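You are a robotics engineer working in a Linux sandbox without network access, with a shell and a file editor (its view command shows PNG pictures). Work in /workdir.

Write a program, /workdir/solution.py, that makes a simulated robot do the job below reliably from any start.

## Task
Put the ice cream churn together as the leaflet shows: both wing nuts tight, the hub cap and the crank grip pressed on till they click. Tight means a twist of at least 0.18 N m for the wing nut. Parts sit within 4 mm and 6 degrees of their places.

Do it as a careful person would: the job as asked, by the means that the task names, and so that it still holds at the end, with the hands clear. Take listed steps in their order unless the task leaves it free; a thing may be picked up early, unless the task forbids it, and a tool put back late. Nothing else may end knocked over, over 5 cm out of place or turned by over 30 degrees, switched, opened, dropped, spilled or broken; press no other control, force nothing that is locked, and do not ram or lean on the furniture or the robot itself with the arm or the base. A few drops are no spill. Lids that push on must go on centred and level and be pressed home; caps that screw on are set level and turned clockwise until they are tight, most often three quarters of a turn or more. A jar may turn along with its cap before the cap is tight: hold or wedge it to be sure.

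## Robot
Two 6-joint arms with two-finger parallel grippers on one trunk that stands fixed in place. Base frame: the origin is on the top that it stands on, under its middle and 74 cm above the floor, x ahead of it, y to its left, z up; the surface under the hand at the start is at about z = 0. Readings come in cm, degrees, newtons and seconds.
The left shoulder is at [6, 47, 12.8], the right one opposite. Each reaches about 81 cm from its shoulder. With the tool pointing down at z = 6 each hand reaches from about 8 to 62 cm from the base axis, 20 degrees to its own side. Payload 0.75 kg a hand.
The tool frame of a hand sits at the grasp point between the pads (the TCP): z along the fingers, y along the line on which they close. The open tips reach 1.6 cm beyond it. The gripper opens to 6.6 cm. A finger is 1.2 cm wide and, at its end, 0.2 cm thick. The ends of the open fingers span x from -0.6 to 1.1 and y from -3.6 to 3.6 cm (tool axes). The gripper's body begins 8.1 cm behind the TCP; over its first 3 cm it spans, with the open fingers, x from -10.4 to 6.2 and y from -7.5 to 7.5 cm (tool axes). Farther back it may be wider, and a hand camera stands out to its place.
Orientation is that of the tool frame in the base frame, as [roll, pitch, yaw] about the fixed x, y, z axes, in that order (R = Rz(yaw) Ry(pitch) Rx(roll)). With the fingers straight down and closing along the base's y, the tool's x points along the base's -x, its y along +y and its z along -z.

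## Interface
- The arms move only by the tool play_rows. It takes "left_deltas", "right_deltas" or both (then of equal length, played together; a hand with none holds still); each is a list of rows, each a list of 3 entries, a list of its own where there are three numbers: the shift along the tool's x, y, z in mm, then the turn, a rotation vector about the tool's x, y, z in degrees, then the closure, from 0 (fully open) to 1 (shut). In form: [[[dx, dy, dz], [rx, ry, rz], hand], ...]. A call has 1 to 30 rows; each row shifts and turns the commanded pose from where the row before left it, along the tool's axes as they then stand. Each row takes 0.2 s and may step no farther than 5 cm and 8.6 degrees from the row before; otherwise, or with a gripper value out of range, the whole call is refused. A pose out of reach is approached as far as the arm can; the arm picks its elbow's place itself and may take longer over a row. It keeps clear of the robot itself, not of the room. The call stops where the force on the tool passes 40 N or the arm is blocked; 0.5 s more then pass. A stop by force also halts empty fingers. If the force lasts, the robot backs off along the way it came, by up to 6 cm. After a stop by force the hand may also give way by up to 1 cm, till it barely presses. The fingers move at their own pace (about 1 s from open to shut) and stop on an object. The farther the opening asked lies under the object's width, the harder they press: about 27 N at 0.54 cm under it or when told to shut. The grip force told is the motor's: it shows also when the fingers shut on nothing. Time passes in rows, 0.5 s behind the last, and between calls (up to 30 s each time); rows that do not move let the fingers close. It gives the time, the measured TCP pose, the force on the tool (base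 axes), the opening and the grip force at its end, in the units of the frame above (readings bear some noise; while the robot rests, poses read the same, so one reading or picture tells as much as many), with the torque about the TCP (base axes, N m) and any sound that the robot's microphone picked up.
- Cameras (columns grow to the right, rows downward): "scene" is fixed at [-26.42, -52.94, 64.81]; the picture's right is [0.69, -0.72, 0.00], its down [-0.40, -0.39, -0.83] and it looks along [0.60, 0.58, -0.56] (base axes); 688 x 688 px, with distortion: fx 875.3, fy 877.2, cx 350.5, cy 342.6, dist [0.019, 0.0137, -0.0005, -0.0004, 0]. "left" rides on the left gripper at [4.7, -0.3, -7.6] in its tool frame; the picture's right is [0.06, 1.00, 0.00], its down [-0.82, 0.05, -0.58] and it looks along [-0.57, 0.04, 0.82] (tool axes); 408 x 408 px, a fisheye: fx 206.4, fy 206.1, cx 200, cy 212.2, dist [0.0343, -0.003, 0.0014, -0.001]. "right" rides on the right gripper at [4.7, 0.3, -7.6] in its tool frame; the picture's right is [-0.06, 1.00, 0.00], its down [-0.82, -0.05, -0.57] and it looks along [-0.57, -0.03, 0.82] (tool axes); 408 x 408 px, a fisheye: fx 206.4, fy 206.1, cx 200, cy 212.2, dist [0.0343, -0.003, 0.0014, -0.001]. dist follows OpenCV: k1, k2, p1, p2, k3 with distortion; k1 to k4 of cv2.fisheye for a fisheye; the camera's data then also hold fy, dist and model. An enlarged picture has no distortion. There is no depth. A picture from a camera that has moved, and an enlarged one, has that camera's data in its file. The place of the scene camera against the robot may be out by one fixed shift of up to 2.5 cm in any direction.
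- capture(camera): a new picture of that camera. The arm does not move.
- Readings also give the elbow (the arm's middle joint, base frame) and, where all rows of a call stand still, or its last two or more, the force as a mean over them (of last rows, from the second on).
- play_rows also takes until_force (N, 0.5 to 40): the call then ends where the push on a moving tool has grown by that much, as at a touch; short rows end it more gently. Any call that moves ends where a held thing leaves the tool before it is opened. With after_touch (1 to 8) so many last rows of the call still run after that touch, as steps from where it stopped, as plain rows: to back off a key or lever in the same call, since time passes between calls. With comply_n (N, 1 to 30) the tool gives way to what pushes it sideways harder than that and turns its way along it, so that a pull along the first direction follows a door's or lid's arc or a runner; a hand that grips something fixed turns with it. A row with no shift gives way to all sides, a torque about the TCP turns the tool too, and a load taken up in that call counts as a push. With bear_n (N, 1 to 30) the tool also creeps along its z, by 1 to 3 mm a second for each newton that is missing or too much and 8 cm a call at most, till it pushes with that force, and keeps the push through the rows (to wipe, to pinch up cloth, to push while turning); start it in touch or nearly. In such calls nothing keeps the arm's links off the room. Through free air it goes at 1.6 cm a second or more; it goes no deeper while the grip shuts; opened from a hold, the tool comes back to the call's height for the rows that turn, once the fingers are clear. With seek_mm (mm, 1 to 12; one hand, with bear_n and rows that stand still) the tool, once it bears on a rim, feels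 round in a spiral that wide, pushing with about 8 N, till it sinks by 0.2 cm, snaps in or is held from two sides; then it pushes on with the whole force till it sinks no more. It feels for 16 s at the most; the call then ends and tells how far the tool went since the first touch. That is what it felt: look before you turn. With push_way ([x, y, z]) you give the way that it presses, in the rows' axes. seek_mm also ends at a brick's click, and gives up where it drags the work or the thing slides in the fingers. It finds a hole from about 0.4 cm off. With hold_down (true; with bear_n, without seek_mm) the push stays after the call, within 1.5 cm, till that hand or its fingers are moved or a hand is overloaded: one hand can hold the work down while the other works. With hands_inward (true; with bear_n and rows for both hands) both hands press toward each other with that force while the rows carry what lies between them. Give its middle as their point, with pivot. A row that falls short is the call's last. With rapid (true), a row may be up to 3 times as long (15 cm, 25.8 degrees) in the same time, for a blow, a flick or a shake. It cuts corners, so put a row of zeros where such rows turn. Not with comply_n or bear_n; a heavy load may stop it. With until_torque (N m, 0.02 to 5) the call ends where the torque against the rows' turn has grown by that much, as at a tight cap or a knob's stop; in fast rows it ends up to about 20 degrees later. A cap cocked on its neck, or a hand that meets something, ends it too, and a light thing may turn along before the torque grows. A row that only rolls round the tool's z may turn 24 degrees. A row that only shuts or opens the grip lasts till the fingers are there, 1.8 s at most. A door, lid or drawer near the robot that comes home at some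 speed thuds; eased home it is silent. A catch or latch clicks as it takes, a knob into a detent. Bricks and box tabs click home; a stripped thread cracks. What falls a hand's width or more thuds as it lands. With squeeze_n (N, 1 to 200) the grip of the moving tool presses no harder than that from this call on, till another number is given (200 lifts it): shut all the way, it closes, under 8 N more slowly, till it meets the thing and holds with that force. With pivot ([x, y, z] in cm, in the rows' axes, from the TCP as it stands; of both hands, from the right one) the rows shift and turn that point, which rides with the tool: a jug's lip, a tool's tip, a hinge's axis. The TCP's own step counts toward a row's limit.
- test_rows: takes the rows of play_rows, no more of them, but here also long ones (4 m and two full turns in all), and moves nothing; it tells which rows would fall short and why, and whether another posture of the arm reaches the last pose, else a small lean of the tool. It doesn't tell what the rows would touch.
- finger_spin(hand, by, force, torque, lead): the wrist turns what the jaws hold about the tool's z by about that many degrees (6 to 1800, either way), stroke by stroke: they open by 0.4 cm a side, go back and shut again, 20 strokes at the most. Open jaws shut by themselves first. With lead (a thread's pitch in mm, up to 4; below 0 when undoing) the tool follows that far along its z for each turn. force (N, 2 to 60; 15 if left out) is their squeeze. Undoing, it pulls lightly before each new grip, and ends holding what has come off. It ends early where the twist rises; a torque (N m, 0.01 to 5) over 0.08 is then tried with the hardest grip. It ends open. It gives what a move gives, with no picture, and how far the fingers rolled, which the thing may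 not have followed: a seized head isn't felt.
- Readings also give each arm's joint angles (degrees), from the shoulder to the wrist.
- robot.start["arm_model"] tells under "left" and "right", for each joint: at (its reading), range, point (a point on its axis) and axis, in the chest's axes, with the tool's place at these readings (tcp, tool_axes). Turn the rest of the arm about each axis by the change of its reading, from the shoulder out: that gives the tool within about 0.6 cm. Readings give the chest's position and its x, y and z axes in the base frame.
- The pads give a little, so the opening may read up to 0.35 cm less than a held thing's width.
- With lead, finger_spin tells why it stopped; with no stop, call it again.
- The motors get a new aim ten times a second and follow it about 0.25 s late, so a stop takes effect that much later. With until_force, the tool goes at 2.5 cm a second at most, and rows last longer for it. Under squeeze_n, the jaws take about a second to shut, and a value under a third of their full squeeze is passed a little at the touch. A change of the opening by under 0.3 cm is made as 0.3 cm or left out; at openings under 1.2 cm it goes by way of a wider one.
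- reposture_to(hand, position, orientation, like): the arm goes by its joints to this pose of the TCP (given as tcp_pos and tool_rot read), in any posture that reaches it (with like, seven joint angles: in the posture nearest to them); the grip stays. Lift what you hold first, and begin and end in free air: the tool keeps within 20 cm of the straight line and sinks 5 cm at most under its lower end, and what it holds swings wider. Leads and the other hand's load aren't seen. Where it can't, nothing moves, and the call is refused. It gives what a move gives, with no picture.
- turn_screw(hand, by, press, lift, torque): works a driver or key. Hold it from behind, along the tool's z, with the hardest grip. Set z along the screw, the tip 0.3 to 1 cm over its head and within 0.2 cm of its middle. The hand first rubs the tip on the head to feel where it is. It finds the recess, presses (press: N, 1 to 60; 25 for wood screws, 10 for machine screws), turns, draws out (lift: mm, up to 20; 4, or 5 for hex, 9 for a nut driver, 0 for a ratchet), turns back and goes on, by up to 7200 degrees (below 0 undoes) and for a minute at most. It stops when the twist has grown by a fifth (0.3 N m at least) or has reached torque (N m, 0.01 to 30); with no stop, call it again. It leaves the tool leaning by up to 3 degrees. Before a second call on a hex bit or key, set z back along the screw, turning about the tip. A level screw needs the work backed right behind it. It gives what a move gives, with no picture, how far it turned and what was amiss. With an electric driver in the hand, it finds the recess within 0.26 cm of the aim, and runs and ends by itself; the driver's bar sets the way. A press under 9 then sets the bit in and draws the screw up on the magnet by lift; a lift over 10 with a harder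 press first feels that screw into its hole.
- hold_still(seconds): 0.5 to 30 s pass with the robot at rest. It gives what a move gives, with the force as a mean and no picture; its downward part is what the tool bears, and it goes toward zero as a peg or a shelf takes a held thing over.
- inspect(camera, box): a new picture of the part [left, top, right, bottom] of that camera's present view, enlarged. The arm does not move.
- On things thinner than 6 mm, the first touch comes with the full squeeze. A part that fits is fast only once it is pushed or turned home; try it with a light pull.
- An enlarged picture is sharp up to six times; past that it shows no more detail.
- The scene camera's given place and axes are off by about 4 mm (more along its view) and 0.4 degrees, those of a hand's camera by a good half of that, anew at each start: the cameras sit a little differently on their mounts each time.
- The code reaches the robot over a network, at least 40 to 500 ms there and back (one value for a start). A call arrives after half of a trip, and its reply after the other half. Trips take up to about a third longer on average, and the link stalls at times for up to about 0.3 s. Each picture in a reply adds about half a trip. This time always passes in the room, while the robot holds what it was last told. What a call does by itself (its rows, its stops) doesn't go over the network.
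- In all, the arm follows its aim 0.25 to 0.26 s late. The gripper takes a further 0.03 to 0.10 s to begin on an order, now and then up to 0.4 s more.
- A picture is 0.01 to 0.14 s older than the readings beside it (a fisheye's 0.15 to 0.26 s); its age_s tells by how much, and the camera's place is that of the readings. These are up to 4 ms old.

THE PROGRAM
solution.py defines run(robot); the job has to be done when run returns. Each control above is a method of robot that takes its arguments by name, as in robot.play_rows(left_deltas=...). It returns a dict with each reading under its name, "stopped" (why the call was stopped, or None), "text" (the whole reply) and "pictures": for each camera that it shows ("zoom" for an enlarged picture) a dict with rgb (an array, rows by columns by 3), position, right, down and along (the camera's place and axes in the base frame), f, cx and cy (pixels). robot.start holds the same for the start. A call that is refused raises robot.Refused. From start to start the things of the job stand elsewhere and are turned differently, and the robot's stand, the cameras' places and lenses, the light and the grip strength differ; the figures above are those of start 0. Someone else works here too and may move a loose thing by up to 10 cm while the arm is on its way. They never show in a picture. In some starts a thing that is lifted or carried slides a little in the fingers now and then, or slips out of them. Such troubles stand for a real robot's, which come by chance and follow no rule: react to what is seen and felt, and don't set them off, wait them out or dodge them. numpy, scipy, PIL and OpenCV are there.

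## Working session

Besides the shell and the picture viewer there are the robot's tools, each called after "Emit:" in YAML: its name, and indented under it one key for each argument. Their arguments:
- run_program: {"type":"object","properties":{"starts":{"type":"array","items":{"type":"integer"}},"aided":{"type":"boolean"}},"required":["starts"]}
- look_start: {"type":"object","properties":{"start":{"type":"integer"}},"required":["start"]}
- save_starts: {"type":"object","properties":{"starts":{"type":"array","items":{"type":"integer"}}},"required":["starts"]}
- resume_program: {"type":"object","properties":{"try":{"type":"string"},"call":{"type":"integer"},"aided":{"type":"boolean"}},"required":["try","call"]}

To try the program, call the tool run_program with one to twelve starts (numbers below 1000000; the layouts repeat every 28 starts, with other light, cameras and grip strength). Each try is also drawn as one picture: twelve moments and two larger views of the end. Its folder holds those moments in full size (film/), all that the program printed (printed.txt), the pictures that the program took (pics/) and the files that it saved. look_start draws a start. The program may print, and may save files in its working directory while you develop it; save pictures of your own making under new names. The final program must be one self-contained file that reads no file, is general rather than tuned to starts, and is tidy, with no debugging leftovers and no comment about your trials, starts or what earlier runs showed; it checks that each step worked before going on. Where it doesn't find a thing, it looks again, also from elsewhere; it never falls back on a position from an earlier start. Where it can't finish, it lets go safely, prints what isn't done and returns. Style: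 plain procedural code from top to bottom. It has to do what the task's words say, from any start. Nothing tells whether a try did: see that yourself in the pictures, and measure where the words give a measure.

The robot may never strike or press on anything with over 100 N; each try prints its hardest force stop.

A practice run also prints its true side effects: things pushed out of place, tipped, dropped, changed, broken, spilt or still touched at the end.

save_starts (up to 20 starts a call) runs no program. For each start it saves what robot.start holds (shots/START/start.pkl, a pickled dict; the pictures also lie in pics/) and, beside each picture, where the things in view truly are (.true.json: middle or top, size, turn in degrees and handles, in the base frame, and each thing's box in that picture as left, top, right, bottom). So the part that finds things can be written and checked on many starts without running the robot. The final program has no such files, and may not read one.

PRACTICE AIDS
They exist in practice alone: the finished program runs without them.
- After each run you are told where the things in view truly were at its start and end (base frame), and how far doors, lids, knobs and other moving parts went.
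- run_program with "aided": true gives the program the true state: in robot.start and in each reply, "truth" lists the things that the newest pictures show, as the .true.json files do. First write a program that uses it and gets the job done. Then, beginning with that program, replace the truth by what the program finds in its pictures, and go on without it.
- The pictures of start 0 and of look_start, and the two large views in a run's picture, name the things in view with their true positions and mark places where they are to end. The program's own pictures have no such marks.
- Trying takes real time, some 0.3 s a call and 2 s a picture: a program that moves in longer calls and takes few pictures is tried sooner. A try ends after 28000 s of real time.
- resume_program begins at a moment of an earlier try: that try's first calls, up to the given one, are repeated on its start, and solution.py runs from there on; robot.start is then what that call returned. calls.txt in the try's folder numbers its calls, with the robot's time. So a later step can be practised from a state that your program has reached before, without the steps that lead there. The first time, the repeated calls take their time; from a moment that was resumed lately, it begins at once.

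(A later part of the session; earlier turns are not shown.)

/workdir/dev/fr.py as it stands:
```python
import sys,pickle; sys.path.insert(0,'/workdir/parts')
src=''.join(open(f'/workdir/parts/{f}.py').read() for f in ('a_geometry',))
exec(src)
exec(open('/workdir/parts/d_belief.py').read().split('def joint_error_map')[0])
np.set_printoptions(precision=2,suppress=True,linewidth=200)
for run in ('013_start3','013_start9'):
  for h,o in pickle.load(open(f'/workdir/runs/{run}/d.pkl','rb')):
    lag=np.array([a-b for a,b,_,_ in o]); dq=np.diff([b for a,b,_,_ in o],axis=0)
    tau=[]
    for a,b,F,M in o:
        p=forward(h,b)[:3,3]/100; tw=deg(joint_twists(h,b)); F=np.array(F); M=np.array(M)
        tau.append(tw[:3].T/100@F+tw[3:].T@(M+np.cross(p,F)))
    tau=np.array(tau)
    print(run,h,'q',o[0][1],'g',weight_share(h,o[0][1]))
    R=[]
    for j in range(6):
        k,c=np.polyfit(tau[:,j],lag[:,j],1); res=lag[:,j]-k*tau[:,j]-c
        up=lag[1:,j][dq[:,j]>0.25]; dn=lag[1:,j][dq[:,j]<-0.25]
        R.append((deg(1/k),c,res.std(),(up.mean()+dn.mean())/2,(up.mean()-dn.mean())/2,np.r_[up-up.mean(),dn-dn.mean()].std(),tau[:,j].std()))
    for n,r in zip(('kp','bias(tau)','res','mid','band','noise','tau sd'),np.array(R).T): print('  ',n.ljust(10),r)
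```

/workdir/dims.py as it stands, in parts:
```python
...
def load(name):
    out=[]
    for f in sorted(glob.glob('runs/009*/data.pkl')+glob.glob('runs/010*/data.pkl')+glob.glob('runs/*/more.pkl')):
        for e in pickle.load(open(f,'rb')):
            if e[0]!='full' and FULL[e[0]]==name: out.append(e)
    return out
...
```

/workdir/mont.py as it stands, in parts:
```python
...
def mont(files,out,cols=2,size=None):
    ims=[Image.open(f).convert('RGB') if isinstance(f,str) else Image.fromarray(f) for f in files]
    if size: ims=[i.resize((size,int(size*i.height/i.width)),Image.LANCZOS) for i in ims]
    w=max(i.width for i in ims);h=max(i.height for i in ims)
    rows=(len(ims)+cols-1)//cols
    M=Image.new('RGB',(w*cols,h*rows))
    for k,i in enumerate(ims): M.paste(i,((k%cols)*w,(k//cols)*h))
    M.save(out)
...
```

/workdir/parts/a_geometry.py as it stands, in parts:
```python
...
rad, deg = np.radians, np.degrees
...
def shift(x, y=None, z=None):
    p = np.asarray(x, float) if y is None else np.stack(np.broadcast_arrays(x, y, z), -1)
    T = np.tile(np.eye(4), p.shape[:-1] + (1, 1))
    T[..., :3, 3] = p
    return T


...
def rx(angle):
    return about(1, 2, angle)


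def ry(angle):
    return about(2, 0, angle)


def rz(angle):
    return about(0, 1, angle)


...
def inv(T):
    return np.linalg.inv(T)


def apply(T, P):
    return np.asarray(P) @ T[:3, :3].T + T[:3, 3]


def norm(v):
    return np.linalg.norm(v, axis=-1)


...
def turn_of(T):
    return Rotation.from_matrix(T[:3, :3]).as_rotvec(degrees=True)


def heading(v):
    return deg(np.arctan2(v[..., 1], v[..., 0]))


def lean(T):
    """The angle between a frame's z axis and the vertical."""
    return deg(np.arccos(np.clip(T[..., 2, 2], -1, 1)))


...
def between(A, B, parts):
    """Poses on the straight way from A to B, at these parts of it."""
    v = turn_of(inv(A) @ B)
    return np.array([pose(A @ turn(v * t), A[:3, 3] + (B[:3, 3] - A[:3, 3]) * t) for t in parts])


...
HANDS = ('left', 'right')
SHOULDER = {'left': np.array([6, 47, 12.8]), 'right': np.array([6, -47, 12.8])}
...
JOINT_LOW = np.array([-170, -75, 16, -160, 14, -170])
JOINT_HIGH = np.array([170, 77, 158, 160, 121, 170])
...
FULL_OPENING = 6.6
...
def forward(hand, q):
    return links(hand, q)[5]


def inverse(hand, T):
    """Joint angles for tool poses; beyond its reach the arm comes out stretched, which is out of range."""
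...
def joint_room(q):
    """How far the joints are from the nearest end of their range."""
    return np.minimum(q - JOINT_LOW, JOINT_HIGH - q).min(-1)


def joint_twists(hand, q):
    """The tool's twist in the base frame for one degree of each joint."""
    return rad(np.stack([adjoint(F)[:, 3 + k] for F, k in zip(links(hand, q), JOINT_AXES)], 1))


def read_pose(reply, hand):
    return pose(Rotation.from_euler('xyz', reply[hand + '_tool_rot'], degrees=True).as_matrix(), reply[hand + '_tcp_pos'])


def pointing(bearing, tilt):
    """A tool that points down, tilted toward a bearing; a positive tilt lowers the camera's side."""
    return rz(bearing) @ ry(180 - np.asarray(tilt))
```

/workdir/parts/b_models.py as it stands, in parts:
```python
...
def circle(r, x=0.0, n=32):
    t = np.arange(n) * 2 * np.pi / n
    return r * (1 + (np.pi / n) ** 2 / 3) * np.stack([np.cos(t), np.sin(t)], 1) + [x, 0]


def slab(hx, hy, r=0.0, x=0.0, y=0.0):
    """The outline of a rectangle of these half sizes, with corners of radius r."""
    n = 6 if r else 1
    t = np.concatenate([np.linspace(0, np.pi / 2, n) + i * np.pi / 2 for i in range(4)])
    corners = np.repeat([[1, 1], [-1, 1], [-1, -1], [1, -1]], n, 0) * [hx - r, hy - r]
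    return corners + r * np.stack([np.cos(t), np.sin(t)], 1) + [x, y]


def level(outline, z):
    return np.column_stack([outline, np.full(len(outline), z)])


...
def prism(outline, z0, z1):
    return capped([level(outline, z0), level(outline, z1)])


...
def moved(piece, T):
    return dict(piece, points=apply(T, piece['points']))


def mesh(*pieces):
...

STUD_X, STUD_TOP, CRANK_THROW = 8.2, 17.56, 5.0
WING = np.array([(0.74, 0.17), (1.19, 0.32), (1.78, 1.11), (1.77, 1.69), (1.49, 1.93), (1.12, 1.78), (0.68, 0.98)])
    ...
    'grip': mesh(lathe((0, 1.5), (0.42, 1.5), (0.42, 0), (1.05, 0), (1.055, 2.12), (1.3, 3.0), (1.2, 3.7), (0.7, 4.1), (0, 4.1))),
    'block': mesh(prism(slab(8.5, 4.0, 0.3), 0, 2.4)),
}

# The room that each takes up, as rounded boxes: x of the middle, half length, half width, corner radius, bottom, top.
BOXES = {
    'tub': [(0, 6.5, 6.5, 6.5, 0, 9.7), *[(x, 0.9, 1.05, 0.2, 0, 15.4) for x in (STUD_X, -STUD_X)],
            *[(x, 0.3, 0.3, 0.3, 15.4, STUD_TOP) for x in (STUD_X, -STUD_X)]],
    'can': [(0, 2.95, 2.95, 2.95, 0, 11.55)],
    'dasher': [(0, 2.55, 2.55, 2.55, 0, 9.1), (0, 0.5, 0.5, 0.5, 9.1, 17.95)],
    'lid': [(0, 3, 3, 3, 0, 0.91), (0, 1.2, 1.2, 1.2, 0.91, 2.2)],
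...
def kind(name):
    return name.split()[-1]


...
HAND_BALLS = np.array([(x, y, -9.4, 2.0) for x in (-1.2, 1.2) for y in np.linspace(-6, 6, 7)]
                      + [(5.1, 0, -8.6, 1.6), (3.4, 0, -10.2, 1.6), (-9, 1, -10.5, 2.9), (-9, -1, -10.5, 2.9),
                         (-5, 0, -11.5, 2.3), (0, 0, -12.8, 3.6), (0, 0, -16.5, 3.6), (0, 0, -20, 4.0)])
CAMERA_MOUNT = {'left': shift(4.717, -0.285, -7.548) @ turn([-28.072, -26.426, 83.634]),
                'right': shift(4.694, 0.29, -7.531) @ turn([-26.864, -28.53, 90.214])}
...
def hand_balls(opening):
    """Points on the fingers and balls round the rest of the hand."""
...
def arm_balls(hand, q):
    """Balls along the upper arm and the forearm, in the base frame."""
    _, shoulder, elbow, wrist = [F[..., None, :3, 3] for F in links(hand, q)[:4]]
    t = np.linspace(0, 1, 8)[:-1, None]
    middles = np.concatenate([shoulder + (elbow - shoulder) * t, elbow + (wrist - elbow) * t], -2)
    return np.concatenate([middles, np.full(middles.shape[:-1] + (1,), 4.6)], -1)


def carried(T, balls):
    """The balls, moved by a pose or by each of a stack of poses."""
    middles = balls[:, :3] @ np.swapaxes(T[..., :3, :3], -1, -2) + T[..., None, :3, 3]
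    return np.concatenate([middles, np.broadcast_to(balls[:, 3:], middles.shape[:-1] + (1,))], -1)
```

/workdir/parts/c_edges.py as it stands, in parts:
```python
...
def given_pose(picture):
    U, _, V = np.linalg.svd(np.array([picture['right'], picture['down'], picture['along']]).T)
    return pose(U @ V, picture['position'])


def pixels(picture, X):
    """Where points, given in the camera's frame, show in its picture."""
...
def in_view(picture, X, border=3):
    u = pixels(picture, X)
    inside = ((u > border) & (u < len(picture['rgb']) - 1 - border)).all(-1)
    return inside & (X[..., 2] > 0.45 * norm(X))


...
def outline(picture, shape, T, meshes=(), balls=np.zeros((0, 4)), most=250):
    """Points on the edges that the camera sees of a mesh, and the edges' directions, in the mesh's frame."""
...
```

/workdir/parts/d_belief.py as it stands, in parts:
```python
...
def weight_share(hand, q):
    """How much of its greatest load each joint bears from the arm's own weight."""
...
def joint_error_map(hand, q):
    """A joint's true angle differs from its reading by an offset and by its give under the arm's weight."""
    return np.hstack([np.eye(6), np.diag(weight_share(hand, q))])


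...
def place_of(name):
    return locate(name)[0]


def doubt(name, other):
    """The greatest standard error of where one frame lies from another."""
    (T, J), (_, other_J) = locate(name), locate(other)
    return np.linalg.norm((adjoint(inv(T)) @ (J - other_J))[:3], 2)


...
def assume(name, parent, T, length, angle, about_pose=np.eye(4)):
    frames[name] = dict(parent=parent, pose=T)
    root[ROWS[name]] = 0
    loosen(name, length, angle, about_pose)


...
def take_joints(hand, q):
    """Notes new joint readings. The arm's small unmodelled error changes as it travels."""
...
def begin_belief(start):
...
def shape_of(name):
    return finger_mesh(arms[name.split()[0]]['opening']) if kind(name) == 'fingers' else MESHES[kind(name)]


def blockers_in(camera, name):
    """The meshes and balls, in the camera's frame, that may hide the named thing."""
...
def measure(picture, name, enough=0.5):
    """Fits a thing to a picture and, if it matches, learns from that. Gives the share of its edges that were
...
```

```bash
cd /workdir; cat >> dev/fr.py <<'EOF'
from scipy.optimize import least_squares
print()
for run in ('013_start3','013_start9'):
  for h,o in pickle.load(open(f'/workdir/runs/{run}/d.pkl','rb')):
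    cmd=np.array([a for a,b,_,_ in o]); rd=np.array([b for a,b,_,_ in o])
    def pred(x): return np.clip(rd[:-1],cmd[1:]-x[:6]-abs(x[6:]),cmd[1:]-x[:6]+abs(x[6:]))
    def res(x):
        A=forward(h,pred(x)); B=forward(h,rd[1:]); R=rz(-rd[0,0])[:3,:3]
        return np.array([np.r_[R@(b[:3,3]-a[:3,3])*10,R@turn_of(b@inv(a))] for a,b in zip(A,B)])
    r=least_squares(lambda x:(res(x)/[1,1,1,.4,.4,.4]).ravel(),np.r_[0,-.7,-.4,0,-.1,0,.15,.6,.35,.15,.2,.2])
    print(run,h,r.x,'\n    res mm/deg',res(r.x).std(0))
print(res(r.x))
EOF
python dev/fr.py | tail -43
```

```text
   tau sd     [0.3  0.46 0.86 0.11 0.55 0.02]

013_start3 left [-0.03 -0.76 -0.41  0.01 -0.13 -0.05  0.14  0.57  0.39  0.12  0.14  0.1 ] 
    res mm/deg [0.51 0.73 0.88 0.1  0.17 0.11]
013_start3 right [ 0.01 -0.3  -0.42  0.07 -0.04 -0.03  0.1   0.4   0.35  0.09  0.17  0.08] 
    res mm/deg [0.58 0.45 0.58 0.12 0.13 0.14]
013_start3 right [-0.01 -0.82 -0.58 -0.01 -0.16 -0.02  0.09  0.72  0.31  0.13  0.18  0.15] 
    res mm/deg [0.8  0.61 0.85 0.13 0.17 0.13]
013_start9 left [ 0.05 -0.77 -0.47 -0.03 -0.13  0.02  0.08  0.54  0.37  0.1   0.15  0.11] 
    res mm/deg [0.71 0.74 0.75 0.11 0.15 0.12]
013_start9 right [ 0.02 -0.39 -0.49 -0.01  0.05  0.    0.07  0.35  0.39  0.05  0.1   0.11] 
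    res mm/deg [0.68 0.53 0.41 0.11 0.13 0.14]
013_start9 right [-0.02 -0.84 -0.7   0.01 -0.09 -0.    0.1   0.63  0.34  0.04  0.21  0.11] 
    res mm/deg [0.7  0.49 1.24 0.15 0.16 0.16]
[[ 0.58  0.52  2.58 -0.09 -0.18  0.14]
 [-0.22 -0.49 -1.14  0.19  0.14 -0.18]
 [ 0.35 -0.15  1.21  0.1  -0.13 -0.09]
 [ 0.48 -0.33 -2.81 -0.02  0.21  0.1 ]
 [ 0.04 -0.29 -0.68 -0.06  0.11 -0.04]
 [ 0.87 -0.19 -0.48  0.01 -0.16 -0.06]
 [ 0.52  0.12  0.71 -0.45  0.08  0.35]
 [ 0.62 -1.06  0.96  0.01 -0.16 -0.14]
 [-0.22 -0.66 -1.5   0.16  0.22  0.09]
 [ 1.47  0.3   0.35  0.17 -0.36  0.1 ]
 [ 0.48  0.13  0.38 -0.06 -0.25  0.2 ]
 [-0.31  0.47 -0.81  0.06  0.13 -0.06]
 [ 0.98  0.27 -0.24 -0.15 -0.24  0.11]
 [-0.18  0.15  0.59  0.23 -0.05  0.09]
 [-0.31 -0.04  0.6   0.06 -0.07 -0.08]
 [-1.44 -0.39 -2.03 -0.1   0.39 -0.16]
 [-0.01 -1.1  -2.37 -0.15  0.07  0.07]
 [-0.56 -0.34 -0.85  0.    0.07 -0.2 ]
 [ 0.77  0.52 -0.46  0.15 -0.12 -0.08]
 [ 0.24  0.56 -0.11  0.29 -0.14  0.17]
 [-0.44 -0.19 -0.13 -0.12 -0.02 -0.38]
 [-1.08 -0.06  0.21  0.04  0.05 -0.03]
 [-1.24  0.46  1.24 -0.27 -0.01 -0.  ]
 [-0.85 -0.06  0.79  0.05 -0.15 -0.2 ]
 [ 0.36  0.81  1.07 -0.11 -0.04  0.21]
 [-0.6  -0.16  1.79  0.14  0.02 -0.08]
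 [ 0.4   0.18  0.4   0.05  0.02 -0.23]
 [-0.49  1.02  1.43  0.07  0.02  0.14]
 [ 0.9  -0.21 -1.19 -0.11  0.24  0.02]]
```

```bash
cd /workdir; python - <<'EOF'
import re
p='parts/b_models.py'; s=open(p).read()
s=s.replace("""    'block': mesh(prism(slab(8.5, 4.0, 0.3), 0, 2.4)),
}""","""    'block': mesh(prism(slab(8.5, 4.0, 0.3), 0, 2.4)),
    'leaflet': mesh(moved(prism(slab(21, 15.0, y=15.0), -0.3, 0), rx(LEAFLET_SLOPE))),
}""")
s=s.replace("STUD_X, STUD_TOP, CRANK_THROW = 8.2, 17.56, 5.0","STUD_X, STUD_TOP, CRANK_THROW, LEAFLET_SLOPE = 8.2, 17.56, 5.0, 60.0")
s=s.replace("""CAMERA_MOUNT =""","""MAST_BALLS = np.array([(-0.22 * z, 0, z, 5.6 if z < 11 else 3.0) for z in np.arange(1.0, 70, 3)])
CAMERA_MOUNT =""")
open(p,'w').write(s)
EOF
cat > parts/e_planning.py <<'EOF'


# ---------------------------------------------------------------- keeping clear of things

def box_gap(points, box):
    """How far points lie outside a rounded box."""
    x, hx, hy, r, z0, z1 = box
    dx, dy = np.abs(points[..., 0] - x) - hx + r, np.abs(points[..., 1]) - hy + r
    side = np.hypot(np.maximum(dx, 0), np.maximum(dy, 0)) + np.minimum(np.maximum(dx, dy), 0) - r
    end = np.maximum(z0 - points[..., 2], points[..., 2] - z1)
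    return np.hypot(np.maximum(side, 0), np.maximum(end, 0)) + np.minimum(np.maximum(side, end), 0)


def skin(name):
    """Balls of no size all over a part's surface."""
    points = []
    for x, hx, hy, r, z0, z1 in BOXES[kind(name)]:
        ring = slab(hx, hy, r, x)
        ring = np.vstack([ring, ring[:1]])
        way = np.r_[0, np.cumsum(norm(np.diff(ring, axis=0)))]
        ring = np.stack([np.interp(np.arange(0, way[-1], 1.3), way, column) for column in ring.T], 1)
        points += [level(ring, z) for z in np.linspace(z0, z1, int((z1 - z0) / 2.5) + 2)]
    return level(np.vstack(points), 0)


def obstacles(skip=()):
    """Every known obstacle but the table, as a pose and a box."""
    found = [(place_of(name), box) for name in THINGS if name in frames and name not in skip and name != 'leaflet'
             for box in BOXES[kind(name)]]
    found += [(np.eye(4), (0, 5.6, 5.6, 5.6, 0, 9)), (ry(-12.5), (0, 3.2, 3.2, 3.2, 0, 80))]
    found += [(shift(SHOULDER[hand] * (1, 1, 0)), box) for hand in HANDS
              for box in ((0, 10.5, 10.5, 10.5, 0, 1.8), (0, 6.5, 6.5, 6.5, 0, 9))]
    if 'leaflet' in frames:
        T = place_of('leaflet')
        found += [(T @ rx(LEAFLET_SLOPE) @ shift(0, 15, 0), (0, 21.3, 15.5, 0, -15, 0.2)), (T @ shift(0, 40, 0), (0, 200, 20, 0, 0, 150))]
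    return found


def clearance(balls, boxes):
    """The least gap between a set of balls (or each of a stack of sets) and the boxes."""
    gap = np.full(balls.shape[:-2], 20.0)
    for T, box in boxes:
        gap = np.minimum(gap, (box_gap(apply(inv(T), balls[..., :3]), box) - balls[..., 3]).min(-1))
    return gap


def height_of(balls):
    return (balls[..., 2] - balls[..., 3]).min(-1)


def joints_for(hand, T):
    """The joint readings at which the tool truly has this pose in the room."""
    q = inverse(hand, inv(place_of(hand + ' stand')) @ T @ inv(frames[hand]['pose']))
    typical = q if q.ndim == 1 else np.array([0, 10, 80, 0, 70, 0])
    return q - joint_error_map(hand, typical) @ arms[hand]['errors'], q


def tool_at(hand, q):
    """Where the tool truly is at these joint readings."""
    errors = joint_error_map(hand, q.reshape(-1, 6).mean(0)) @ arms[hand]['errors']
    return place_of(hand + ' stand') @ forward(hand, q + errors) @ frames[hand]['pose']


def reach_room(hand, T):
    read, true = joints_for(hand, T)
    return np.minimum(joint_room(read), joint_room(true) + 3)


def other_hand(hand):
    return HANDS[1 - HANDS.index(hand)]


def held_by(hand):
    return next((name for name in PARTS if name in frames and frames[name]['parent'] == hand), None)


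def route(hand, goal, margin=3.0):
    """Joint readings along a clear way to the goal, or None. Near its two ends it may pass things more closely."""
    start, load, other = arms[hand]['joints'], held_by(hand), other_hand(hand)
    balls = hand_balls(arms[hand]['opening'])
    if load:
        balls = np.vstack([balls, carried(frames[load]['pose'], skin(load))])
    boxes = obstacles(skip=[load])
    others = np.vstack([arm_balls(other, arms[other]['joints']), carried(place_of(other), hand_balls(FULL_OPENING)[::5])])

    def gaps(q):
        tools = tool_at(hand, q)
        near, far = carried(tools, balls), arm_balls(hand, q)[:, 3:]
        body = np.concatenate([carried(tools, HAND_BALLS), far], 1)
        apart = (norm(body[:, :, None, :3] - others[:, :3]) - body[:, :, None, 3] - others[:, 3]).min((1, 2))
        return np.min([clearance(np.concatenate([near, far], 1), boxes), height_of(near) / 3, apart - 1], 0), tools[:, :3, 3]

    end_gaps, ends = gaps(np.array([start, goal]))
    rng = np.random.default_rng(0)
    lifts = sorted(((a, b) for a in np.linspace(0, 1, 6) for b in np.linspace(0, 1, 6)), key=lambda ab: sum(ab) + max(ab))
    for attempt in range(120):
        vias = [q + part * (np.array([q[0], -15, 65, 0, 105, q[5]]) - q) for q, part in zip((start, goal), lifts[attempt % 36])]
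        vias = np.clip(vias + rng.normal(0, 10, (2, 6)) * (attempt >= 36), JOINT_LOW, JOINT_HIGH) if attempt else vias
        corners = [start, *vias, goal]
        way = np.vstack([np.linspace(a, b, int(np.abs((b - a) * (1, 1, 0.8, 0.5, 0.4, 0.3)).max() / 2.5) + 2)[1:]
                         for a, b in zip(corners, corners[1:])])
        gap, places = gaps(way)
        needed = np.minimum(margin, (end_gaps - 0.25 + 0.2 * np.maximum(norm(places[:, None] - ends) - 1, 0)).min(1))
        if (gap >= needed).all():
            return corners
    return None


# ---------------------------------------------------------------- choosing grasps

# For each kind: the width gripped, the height of the pads on it, how far down the fingers it lies,
# the bearings of the grasps in its frame, and the turn after which it looks the same.
HOLDS = {'can': (5.89, 10.3, 0.4, (0,), 15), 'dasher': (1.0, 14.0, 0.7, range(0, 90, 15), 90),
         'lid': (2.4, 1.85, 1.1, (0,), 15), 'bridge': (3.37, 0.85, 1.1, (0,), 180), 'bush': (2.68, 1.7, 1.1, (0,), 15),
         'nut': (3.56, 1.4, 1.1, (90,), 180), 'crank': (2.37, 0.9, 1.1, (-30, -15, 0, 15, 30, 150, 165, 180, 195, 210), 360),
         'cap': (1.88, 1.0, 1.1, (0,), 15), 'grip': (2.6, 2.7, 0.9, (0,), 15)}
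PAD_X = 0.35
TILTS = np.array([-45, -38, -30, -20, -10, 0, 10, 20, 28, 35, 42, 48, 55])
BACK_OFF, LIFT = 5.0, 4.0


def grasps(name):
    """Tool poses in the part's frame, and their tilts."""
    _, height, depth, bearings, _ = HOLDS[kind(name)]
    bearings, tilts = [a.ravel() for a in np.meshgrid(bearings, TILTS)]
    return shift(0, 0, height) @ pointing(bearings, tilts) @ shift(-PAD_X, 0, -depth), tilts


def equal_frames(name):
    return rz(np.arange(0, 360, HOLDS[kind(name)][4]))


def opening_for(name, slack):
    return min(HOLDS[kind(name)][0] + slack, FULL_OPENING)


def pose_costs(hand, tools, rise, opening, boxes, load=None):
    """How awkward each tool pose is, with the ways back along the fingers and straight up. Infinite if it can't be."""
    ways = np.stack([tools, tools @ shift(0, 0, -BACK_OFF / 2), tools @ shift(0, 0, -BACK_OFF),
                     *[shift(0, 0, z) @ tools for z in np.linspace(0, rise, 4)[1:]]], -3)
    room = reach_room(hand, ways).min(-1)
    fit = (room > 0) & (np.abs(tools[..., 2, 1]) < 0.13) & (lean(tools) > 120)
    costs = np.full(fit.shape, np.inf)
    if fit.any():
        q = joints_for(hand, ways[fit])[0]
        balls = carried(ways[fit], hand_balls(opening))
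        gap = np.minimum(clearance(np.concatenate([balls, arm_balls(hand, q)[..., 3:, :]], -2), boxes),
                         height_of(balls[..., -len(HAND_BALLS):, :])).min(-1)
        steady = np.abs(np.diff(q, axis=1)).max((1, 2)) < 70
        cost = 3 * np.exp(-room[fit] / 7) + 4 * np.exp(-gap / 0.8) + np.abs(q[:, 0, 5]) / 300 + np.abs(q[:, 0, 3]) / 150
        costs[fit] = np.where((gap > 0.2) & steady, cost, np.inf)
    return costs


def best_grasp(name, T, seats, rise, skip=()):
    """The best way to take a part at T and to set it on one of the seats: cost, hand, the part's frame, grasp."""
    tools, tilts = grasps(name)
    own = clearance(carried(tools, HAND_BALLS), [(np.eye(4), box) for box in BOXES[kind(name)]]) > 0.5
    same, best = equal_frames(name), (np.inf, None, None, None)
    for hand in HANDS:
        take = pose_costs(hand, (T @ same)[:, None] @ tools, LIFT, opening_for(name, 2.2), obstacles([name]))
        if np.isfinite(take).any():
            put = pose_costs(hand, seats[:, None] @ tools, rise, opening_for(name, 1.0), obstacles([name, *skip]))
            total = np.where(own, take.min(0) + put.min(0) + ((tilts - 22) / 30) ** 2, np.inf)
            k = total.argmin()
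            if total[k] < best[0]:
                best = total[k], hand, same[take[:, k].argmin()], tools[k]
    return best
EOF
cat > parts/f_motion.py <<'EOF'


# ---------------------------------------------------------------- moving the arms

# A joint comes to rest below its command by its sag, and short of it by its friction.
SAG = np.array([0, 1.3, 0.55, 0.2, 0.3, 0])
FRICTION, FRICTION_UNDER_LOAD = np.array([0.12, 0.22, 0.36, 0.1, 0.16, 0.12]), np.array([0, 0.65, 0, 0, 0, 0])
STIFFNESS = rad(np.array([43, 265, 227, 10.4, 37.1, 10.4])) * 100


class Setback(Exception):
    """A step went wrong and has to be tried again."""


def note(reply):
    for hand in HANDS:
        arms[hand]['joints'] = inverse(hand, read_pose(reply, hand))
        arms[hand]['opening'] = reply[hand + '_gripper_width']
    return reply


def command_for(hand, q, step, force=(0, 0, 0)):
    """The pose to ask for so that the joints, having come by this step, rest at q and push with this force."""
    load = weight_share(hand, q)
    twists = deg(joint_twists(hand, q))
    torque = (twists[:3].T + np.cross(twists[3:].T, forward(hand, q)[:3, 3])) @ np.asarray(force)
    way = np.clip(step / (0.06, 0.06, 0.08, 0.15, 0.15, 0.2), -1, 1)
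    return forward(hand, q - SAG * load + arms[hand]['lag'] + (FRICTION + FRICTION_UNDER_LOAD * np.abs(load)) * way
                   + torque / STIFFNESS)


def send(robot, hand, commands, pace=1.0, **options):
    """Plays rows through the commanded poses. Gives the last reply."""
    arm, rows = arms[hand], []
    for T in commands:
        D = inv(arm['command']) @ T
        count = int(max(norm(D[:3, 3]) / 4.5, norm(turn_of(D)) / 8) / pace) + 1
        for step in between(arm['command'], T, np.arange(1, count + 1) / count):
            D, arm['command'] = inv(arm['command']) @ step, step
            rows.append([(D[:3, 3] * 10).tolist(), turn_of(D).tolist(), arm['closure']])
    for first in range(0, len(rows), 30):
        reply = note(robot.play_rows(**{hand + '_deltas': rows[first:first + 30]}, **options))
        if reply['stopped']:
            arm['command'] = command_for(hand, arm['joints'], np.zeros(6))
            break
    return reply


def follow(robot, hand, way, force=(0, 0, 0), **options):
    """Takes the joints through a list of readings."""
    steps = np.diff([arms[hand]['joints'], *way], axis=0)
    return send(robot, hand, [command_for(hand, q, step, force) for q, step in zip(way, steps)], **options)


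def go_straight(robot, hand, T, stride=1.5, **options):
    """Moves the tool in a straight line to a pose in the room, by about a stride in each row."""
    start = place_of(hand)
    count = int(max(norm((T - start)[:3, 3]), norm(turn_of(inv(start) @ T)) / 3) / stride) + 1
    way = [joints_for(hand, step)[0] for step in between(start, T, np.arange(1, count + 1) / count)]
    if min(joint_room(q) for q in way) < -4:
        raise Setback('the %s arm does not reach there' % hand)
    return follow(robot, hand, way, **options)


def miss(hand, T, point=(0, 0, 0)):
    """By how much a point that rides on the tool misses where it would be with the tool at T."""
    return apply(place_of(hand), point) - apply(T, point)


def settle(robot, hand, T, within=0.1, point=(0, 0, 0), tries=6, **options):
    """Brings the tool to T in free air, correcting for the joints' friction until it is there."""
    for _ in range(tries):
        if norm(miss(hand, T, point) * (1, 1, 0.6)) < within and norm(turn_of(inv(place_of(hand)) @ T)) < 1:
            return True
        goal = joints_for(hand, T)[0]
        moving = np.abs(goal - arms[hand]['joints']) > 0.05
        reply = go_straight(robot, hand, T, **options)
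        if reply['stopped']:
            raise Setback(reply['stopped'])
        arms[hand]['lag'] = np.clip(arms[hand]['lag'] + 0.5 * (goal - arms[hand]['joints']) * moving, -0.7, 0.7)
    return False


def travel(robot, hand, goal, margin=3.0):
    """Takes the arm round the obstacles to these joint readings."""
    corners = route(hand, goal, margin) or route(hand, goal, margin / 2)
    if corners is None:
        raise Setback('no clear way for the %s arm' % hand)
    way = []
    for a, b in zip(corners, corners[1:]):
        fine = forward(hand, np.linspace(a, b, 9))
        turning = sum(norm(turn_of(inv(A) @ B)) for A, B in zip(fine, fine[1:]))
        count = int(max(norm(np.diff(fine[:, :3, 3], axis=0)).sum() / 3.3, turning / 6.5)) + 1
        way += list(np.linspace(a, b, count + 1)[1:])
    arms[hand]['lag'] = arms[hand]['lag'] / 2
    reply = follow(robot, hand, way)
    if reply['stopped']:
        raise Setback(reply['stopped'])


def set_opening(robot, hand, opening):
    arms[hand]['closure'] = float(np.clip(1 - opening / FULL_OPENING, 0, 1))
    return send(robot, hand, [arms[hand]['command']] * 3)


def park(robot, hand):
    """Swings the arm out to its side, clear of the work and of the scene camera's view."""
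    goal = np.array([83 if hand == 'left' else -83, -12, 105, 0, 85, 0])
    if np.abs(arms[hand]['joints'] - goal).max() > 10:
        travel(robot, hand, goal, margin=4.0)


def begin_motion(robot):
    for hand in HANDS:
        arms[hand].update(lag=np.zeros(6), closure=0.0)
        arms[hand]['command'] = command_for(hand, arms[hand]['joints'], np.zeros(6))


# ---------------------------------------------------------------- looking

def shoot(robot, camera, middle=None, radius=None):
    """A picture from a hand or from the scene camera: the whole view, or the part round a point of the room."""
    frame = 'scene' if camera == 'scene' else camera + ' camera'
    lens = frames['scene']['lens'] if camera == 'scene' else arms[camera]['lens']
    if middle is None:
        picture = robot.capture(camera=camera)['pictures'][camera]
    else:
        X, size = apply(inv(place_of(frame)), middle), len(lens['rgb'])
        if not in_view(lens, X):
            return None
        half = np.clip(lens['f'] * radius / norm(X), size / 12, size / 2)
        u = np.clip(pixels(lens, X), half, size - half)
        picture = robot.inspect(camera=camera, box=[int(round(v)) for v in (*(u - half), *(u + half))])['pictures']['zoom']
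    if camera == 'scene':
        return dict(picture, camera=frame)
    return dict(picture, camera=frame, joints=inverse(camera, given_pose(picture) @ inv(arms[camera]['given_mount'])))


def study(picture, names):
    """Measures the named things in a picture, those whose place is best known first."""
    if picture is None:
        return {}
    for hand in HANDS:
        own = picture['camera'] == hand + ' camera' and 'joints' in picture
        take_joints(hand, picture['joints'] if own else arms[hand]['joints'])
    names = sorted((name for name in names if name in frames), key=lambda name: doubt(name, picture['camera']) / shape_of(name)['radius'])
    return {name: measure(picture, name) for name in names}


def look(robot, hand, names, middle, radius, scene=True):
    """Measures things with a hand's camera and the scene camera. Gives the best match of each."""
    pictures = [shoot(robot, hand), shoot(robot, hand, middle, radius), shoot(robot, 'scene', middle, radius + 2) if scene else None]
    scores = [study(picture, names) for picture in pictures]
    return {name: max([score.get(name) or 0 for score in scores]) for name in names}
EOF
cat > dev/hooks.py <<'EOF'


# ================================================================ DEV HOOKS
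import sys, os, json, pickle, time, traceback, glob
np.set_printoptions(precision=2, suppress=True, linewidth=200)
DEV = dict(calls=0, truth={}, n=0, t0=time.time(), sheet=[], time=0)
FULL = {'churn tub': 'tub', 'freezer can': 'can', 'dasher': 'dasher', 'can lid': 'lid', 'churn bridge': 'bridge', 'brass bush': 'bush', 'churn crank': 'crank', 'wing nut': 'nut', 'hub cap': 'cap', 'crank grip': 'grip', 'dasher block': 'block', 'ice cream churn leaflet': 'leaflet'}
CENTRE = {'tub': (0, 0, 8.8), 'can': (0, 0, 5.8), 'dasher': (0, 0, 9), 'lid': (0, 0, 1.15), 'bridge': (0, 0, .57), 'bush': (0, 0, 1.05), 'crank': (2.35, 0, 1.4), 'nut': (0, 0, 1.0), 'cap': (0, 0, .85), 'grip': (0, 0, 2.05), 'block': (0, 0, 1.2), 'leaflet': (0, 9.65, 13.3)}
def truth_poses(t):
    k = FULL[t['name']]
    Rs = [rz(t['yaw'])] if t['tilt'] < 20 else [rz(t['yaw'] + a) @ rx(t['tilt']) for a in (0, 90, 180, 270)]
    if k == 'crank': Rs.append(rz(t['yaw'] + 180))
    return [shift(t['centre']) @ R @ shift(-np.array(CENTRE[k])) for R in Rs]
def draw(pic, names, size=None):
    im = np.clip(255 * (pic['rgb'] / 255.) ** 0.7, 0, 255).astype(np.uint8)
    C = inv(place_of(pic['camera']))
    for k, name in enumerate(names):
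        if name not in frames: continue
        T = C @ place_of(name)
        P = outline(pic, shape_of(name), T, *blockers_in(pic['camera'], name), most=600)[0]
        for x, y in np.round(pixels(pic, apply(T, P))).astype(int):
            im[y, x] = [(0, 255, 0), (0, 255, 255), (255, 255, 0), (255, 0, 255)][k % 4]
    return im
def save(name, im): cv2.imwrite(name, im[..., ::-1], [cv2.IMWRITE_JPEG_QUALITY, 93])
def say(*a): print('[%d]' % DEV['calls'], *a)
class Spy:
    def __init__(s, r): s._r = r; s.start = r.start; s.Refused = r.Refused
    def __getattr__(s, n):
        f = getattr(s._r, n)
        def g(**k):
            DEV['calls'] += 1
            r = f(**k)
            DEV['time'] = r.get('time_s', DEV['time'])
            if r.get('truth'): DEV['truth'] = r['truth']
            odd = [l for l in r['text'].split('\n') if not l.startswith(('left_', 'right_', 'time_s', 'chest', 'left joints', 'right joints')) and l.strip()] if n not in ('capture', 'inspect') else []
            if odd or r.get('stopped'): say(n, 'stopped:', r.get('stopped'), odd, {k: v for k, v in r.items() if 'sound' in k})
            DEV['last'] = r
            return r
        return g
_study = study
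def study(picture, names):
    if picture is None: return {}
    before = {n: place_of(n) for n in names if n in frames}
    out = _study(picture, names)
    if CFG.get('sheets', True):
        DEV['n'] += 1; os.makedirs('looks', exist_ok=True)
        save('looks/%03d.jpg' % DEV['n'], draw(picture, [n for n in names if out.get(n) is not None]))
    say('  pic', DEV['n'], picture['camera'], 'f%d' % picture['f'], ' '.join('%s %.2f' % (n, s) for n, s in out.items() if s is not None))
    return out
def against_truth(names, ref=None):
    def err(n):
        c = apply(place_of(n), CENTRE[kind(n)])
        ts = [t for t in DEV['truth'] if FULL.get(t['name']) == kind(n)]
        if not ts: return None
        t = min(ts, key=lambda t: norm(c - t['centre']))
        return c - t['centre'], t
    e0 = err(ref) if ref else None
    for n in names:
        e = err(n) if n in frames else None
        if e: say('   truth', n, e[1]['centre'], 'yaw', e[1]['yaw'], 'tilt', e[1]['tilt'], '| belief-truth', e[0] - (e0[0] if e0 else 0), 'yaw %.0f tilt %.1f' % (heading(place_of(n)[:3, 0]), lean(place_of(n))))
def checkpoint(label):
    pickle.dump(dict(root=root, frames=frames, arms=arms, calls=DEV['calls'], n=DEV['n']), open('ck_%s.pkl' % label.replace(' ', '_'), 'wb'))
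    say('== checkpoint', label, 'sim %.0f s, real %.0f s' % (DEV['time'], time.time() - DEV['t0']))
def restore(path):
    d = pickle.load(open(path, 'rb')); root[:] = d['root']; frames.clear(); frames.update(d['frames']); arms.update(d['arms']); DEV['calls'] = d['calls']
CFG = json.load(open('/workdir/dev/cfg.json'))
EOF
cat > build.py <<'EOF'
import sys,glob,json
src=''.join(open(f).read() for f in sorted(glob.glob('/workdir/parts/*.py')))
mode=sys.argv[1] if len(sys.argv)>1 else 'final'
if mode!='final':
    cfg={}
    for a in sys.argv[2:]:
        k,v=a.split('=',1)
        try: cfg[k]=json.loads(v)
        except Exception: cfg[k]=v
    json.dump(cfg,open('/workdir/dev/cfg.json','w'))
    src+=open('/workdir/dev/hooks.py').read()+open(f'/workdir/dev/{mode}.py').read()
open('/workdir/solution.py','w').write(src)
compile(src,'solution.py','exec'); print('built',mode,src.count('\n'),'lines')
EOF
cat > dev/lib.py <<'EOF'
import glob
exec(''.join(open(f).read() for f in sorted(glob.glob('/workdir/parts/*.py')))+open('/workdir/dev/hooks.py').read())
sys.path.insert(0,'/workdir'); import mont
def load_start(s):
    st=pickle.load(open(f'/workdir/shots/{s}/start.pkl','rb')); th=[]
    for c in ('scene','left','right'):
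        for t in json.load(open(f'/workdir/shots/{s}/pics/000_{c}.true.json'))['things']:
            if not any(t['centre']==u['centre'] for u in th): th.append(t)
    return st,th
EOF
echo '{}' > dev/cfg.json
cat > dev/t1.py <<'EOF'
exec(open('/workdir/dev/lib.py').read())
ims=[]
for s in (0,1,4,9):
    st,th=load_start(s); begin_belief(st)
    nuts=['first nut','second nut']
    for t in th:
        if t['name'] in FULL:
            k=FULL[t['name']]; n=nuts.pop(0) if k=='nut' else k
            assume(n,None,truth_poses(t)[0],0.05,0.5)
    pic=dict(st['pictures']['scene'],camera='scene'); t0=time.time()
    print(s,{n:measure(pic,n) for n in THINGS if n in frames and n!='leaflet'},time.time()-t0)
    for h in HANDS:
        p=dict(st['pictures'][h],camera=h+' camera')
        print(h,{n:measure(p,n) for n in (h+' fingers','tub','bridge','can','block') if n in frames},frames[h+' camera']['pose'][:3,3]-CAMERA_MOUNT[h][:3,3],arms[h]['errors'])
    im=draw(pic,THINGS+('left fingers','right fingers')); C=inv(place_of('scene'))
    for b in np.vstack([MAST_BALLS]+[np.vstack([carried(place_of(h),HAND_BALLS),arm_balls(h,arms[h]['joints'])]) for h in HANDS]):
        X=apply(C,b[:3])
        if X[2]>5: cv2.circle(im,tuple(pixels(pic,X).astype(int).tolist()),int(pic['f']*b[3]/X[2]),(255,128,0))
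    ims.append(im)
mont.mont(ims,'/workdir/pics/a.png',2)
EOF
python dev/t1.py
```

```text
0 {'tub': np.float64(0.7476302544150824), 'block': np.float64(0.7758237661748494), 'can': np.float64(0.5998948955337436), 'dasher': np.float64(0.6600329852406677), 'lid': np.float64(0.6613998522376179), 'bridge': np.float64(0.8317590715168827), 'bush': np.float64(0.7022951198891134), 'first nut': np.float64(0.7359395344874219), 'second nut': None, 'crank': np.float64(0.8027898050145978), 'cap': None, 'grip': np.float64(0.20542182183978328)} 0.5851616859436035
left {'left fingers': 0.3, 'tub': np.float64(0.7146440068358428), 'bridge': np.float64(0.7783879920826792), 'can': np.float64(0.5224402433129086), 'block': np.float64(0.7159515236680226)} [-0.09  0.04 -0.09] [ 0.25  0.8  -0.41  0.38  3.7   2.81  0.    0.06 -0.04  0.   -0.01  0.  ]
right {'right fingers': 0.3, 'tub': np.float64(0.732457604733594), 'bridge': np.float64(0.8144230359408399), 'can': None, 'block': np.float64(0.7798594486049785)} [-0.01 -0.01  0.03] [-0.18 -0.59  0.29  2.23 -0.88 -1.26  0.   -0.04  0.03  0.    0.    0.  ]
1 {'tub': np.float64(0.7619097599029164), 'block': np.float64(0.7508989460265365), 'can': np.float64(0.5738874075026655), 'dasher': np.float64(0.6645299163868206), 'lid': np.float64(0.6804826433867032), 'bridge': np.float64(0.7967321728337032), 'bush': np.float64(0.7796917256734748), 'first nut': np.float64(0.6376325058941257), 'second nut': None, 'crank': np.float64(0.7668418746879965), 'cap': np.float64(0.7227072578507067), 'grip': np.float64(0.09957198306470291)} 0.8922178745269775
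left {'left fingers': np.float64(0.2994178480621996), 'tub': np.float64(0.7481449449651648), 'bridge': np.float64(0.6635686163157524), 'can': np.float64(0.5492071199480947), 'block': np.float64(0.7203974706027473)} [-0.03  0.01 -0.03] [-1.5  -0.18 -0.43  3.32  1.53  1.69  0.   -0.01 -0.04 -0.   -0.    0.  ]
right {'right fingers': 0.3, 'tub': np.float64(0.7382963410980677), 'bridge': None, 'can': None, 'block': None} [-0.01 -0.02  0.01] [ 0.77  0.05  0.24 -1.   -0.25 -3.11  0.    0.    0.02 -0.    0.    0.  ]
4 {'tub': np.float64(0.7545899786373453), 'block': np.float64(0.7494698120562457), 'can': np.float64(0.6130161465552335), 'dasher': np.float64(0.661434731242171), 'lid': np.float64(0.7373056829322767), 'bridge': np.float64(0.8320096835354193), 'bush': np.float64(0.7265648307136265), 'first nut': np.float64(0.7379578418292894), 'second nut': np.float64(0.7286540173642161), 'crank': np.float64(0.7697909351318096), 'cap': np.float64(0.7900526697864294), 'grip': np.float64(0.2811151710869162)} 0.4838087558746338
left {'left fingers': 0.3, 'tub': np.float64(0.7700026956515814), 'bridge': np.float64(0.6337855645618693), 'can': None, 'block': np.float64(0.61222746239245)} [0.02 0.   0.02] [ 0.16 -0.78 -0.08 -2.44 -1.06 -0.68  0.   -0.06 -0.01 -0.    0.    0.  ]
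right {'right fingers': 0.3, 'tub': np.float64(0.7455098349943164), 'bridge': np.float64(0.7198384859149741), 'can': None, 'block': np.float64(0.5673651447663688)} [-0.   -0.02  0.04] [ 1.09 -0.87  0.26  0.98 -1.78 -1.84  0.   -0.06  0.02  0.    0.    0.  ]
9 {'tub': np.float64(0.7799007615731143), 'block': np.float64(0.782860526843793), 'can': np.float64(0.4599153824381215), 'dasher': np.float64(0.5109942801077653), 'lid': np.float64(0.7284120332095976), 'bridge': np.float64(0.7431625515850242), 'bush': np.float64(0.6894101616092898), 'first nut': None, 'second nut': np.float64(0.6341079045454707), 'crank': np.float64(0.6828093482824971), 'cap': np.float64(0.6798577638181327), 'grip': np.float64(0.2488279943304041)} 0.9674124717712402
left {'left fingers': 0.3, 'tub': np.float64(0.7776282009043497), 'bridge': None, 'can': np.float64(0.5140123870096567), 'block': np.float64(0.638829367664146)} [ 0.01 -0.01 -0.02] [-0.13  0.09 -0.48  1.72  0.34 -1.53  0.    0.01 -0.04  0.   -0.    0.  ]
right {'right fingers': 0.3, 'tub': None, 'bridge': np.float64(0.7529679807625816), 'can': np.float64(0.45112176702880896), 'block': None} [-0.03  0.   -0.03] [-0.92  0.49 -0.99 -1.05  1.39 -0.42  0.    0.03 -0.09  0.   -0.    0.  ]
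```

View /workdir/pics/a.png

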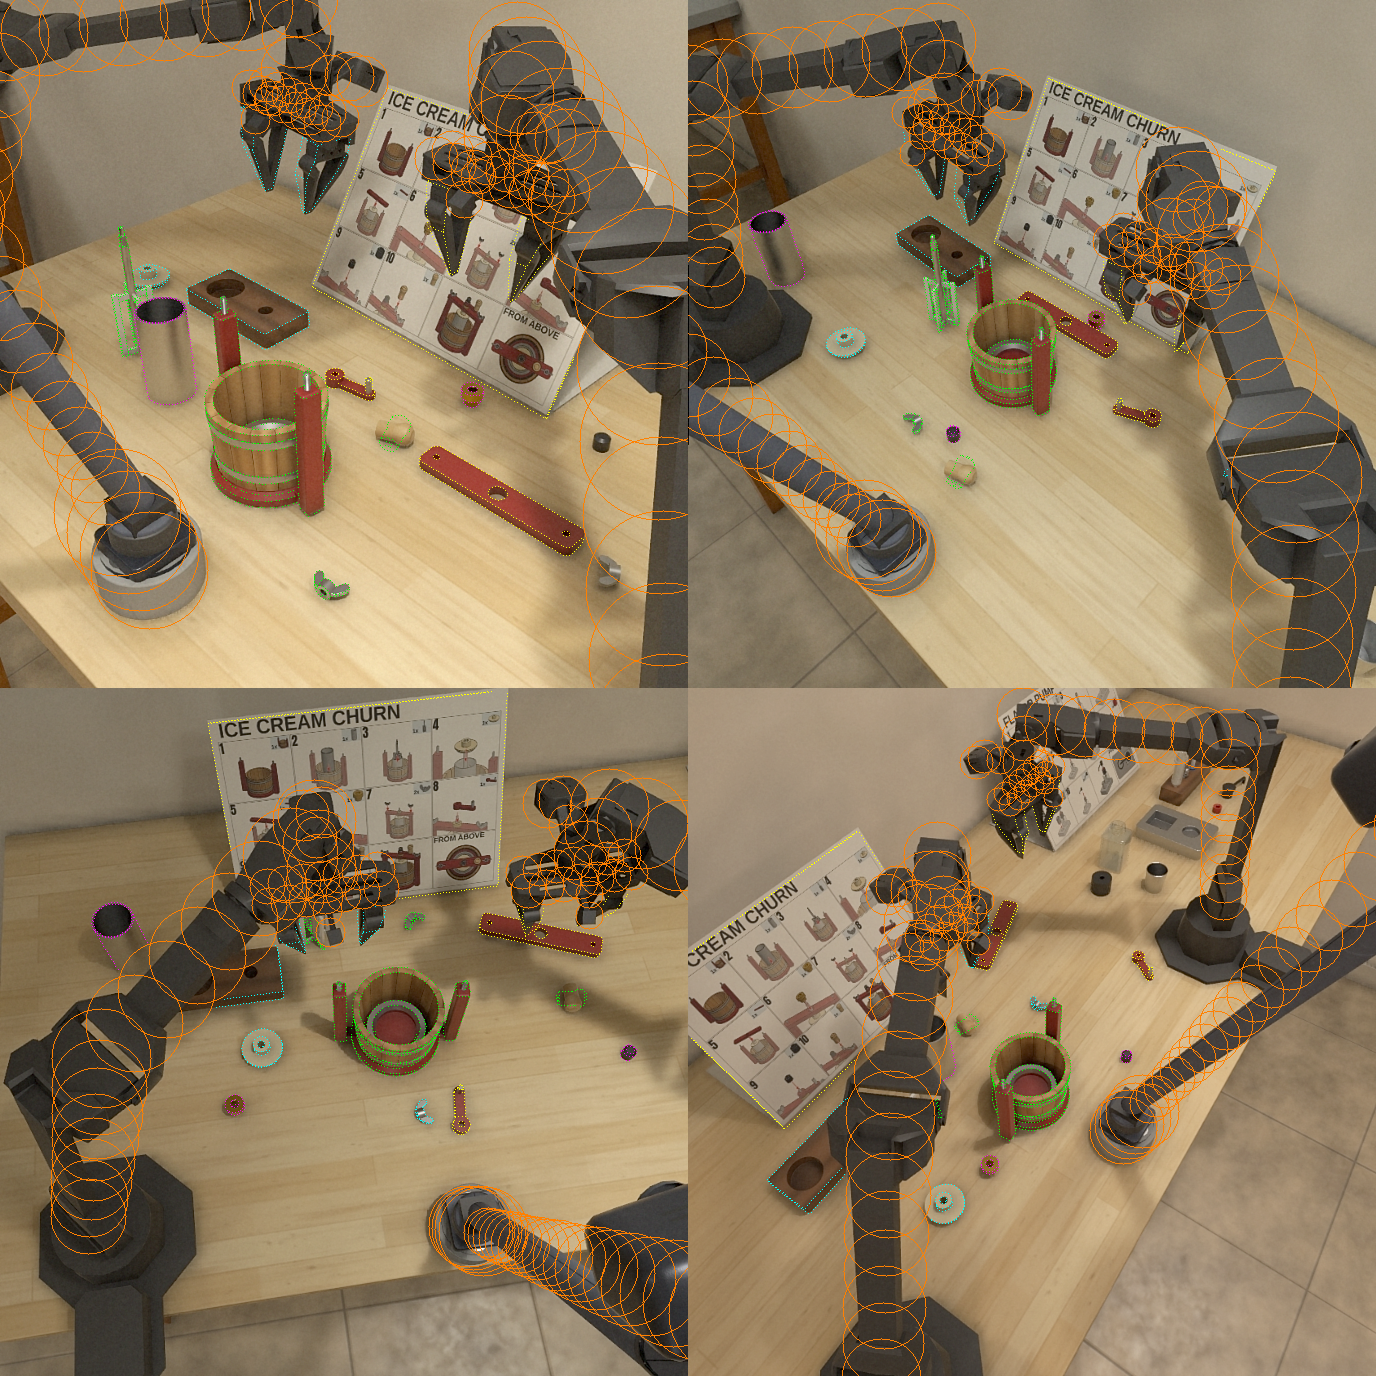

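```bash
cd /workdir; cat > dev/t2.py <<'EOF'
exec(open('/workdir/dev/lib.py').read())
ims=[]
for s,h in ((0,'left'),(4,'right')):
    st,th=load_start(s); begin_belief(st)
    p=dict(st['pictures'][h],camera=h+' camera'); k=2.5
    M=np.array([[k,0,0],[0,k,-300.]]); rgb=cv2.warpAffine(p['rgb'],M,(1020,1020),flags=cv2.INTER_CUBIC)
    p=dict(p,rgb=(255*(rgb/255.)**0.7).astype(np.uint8),f=p['f']*k,fy=p['fy']*k,cx=p['cx']*k,cy=p['cy']*k-300)
    ims.append(draw(p,[h+' fingers'])[:560])
mont.mont(ims,'/workdir/pics/a.png',1)
EOF
python dev/t2.py
```

```text
(no output)
```

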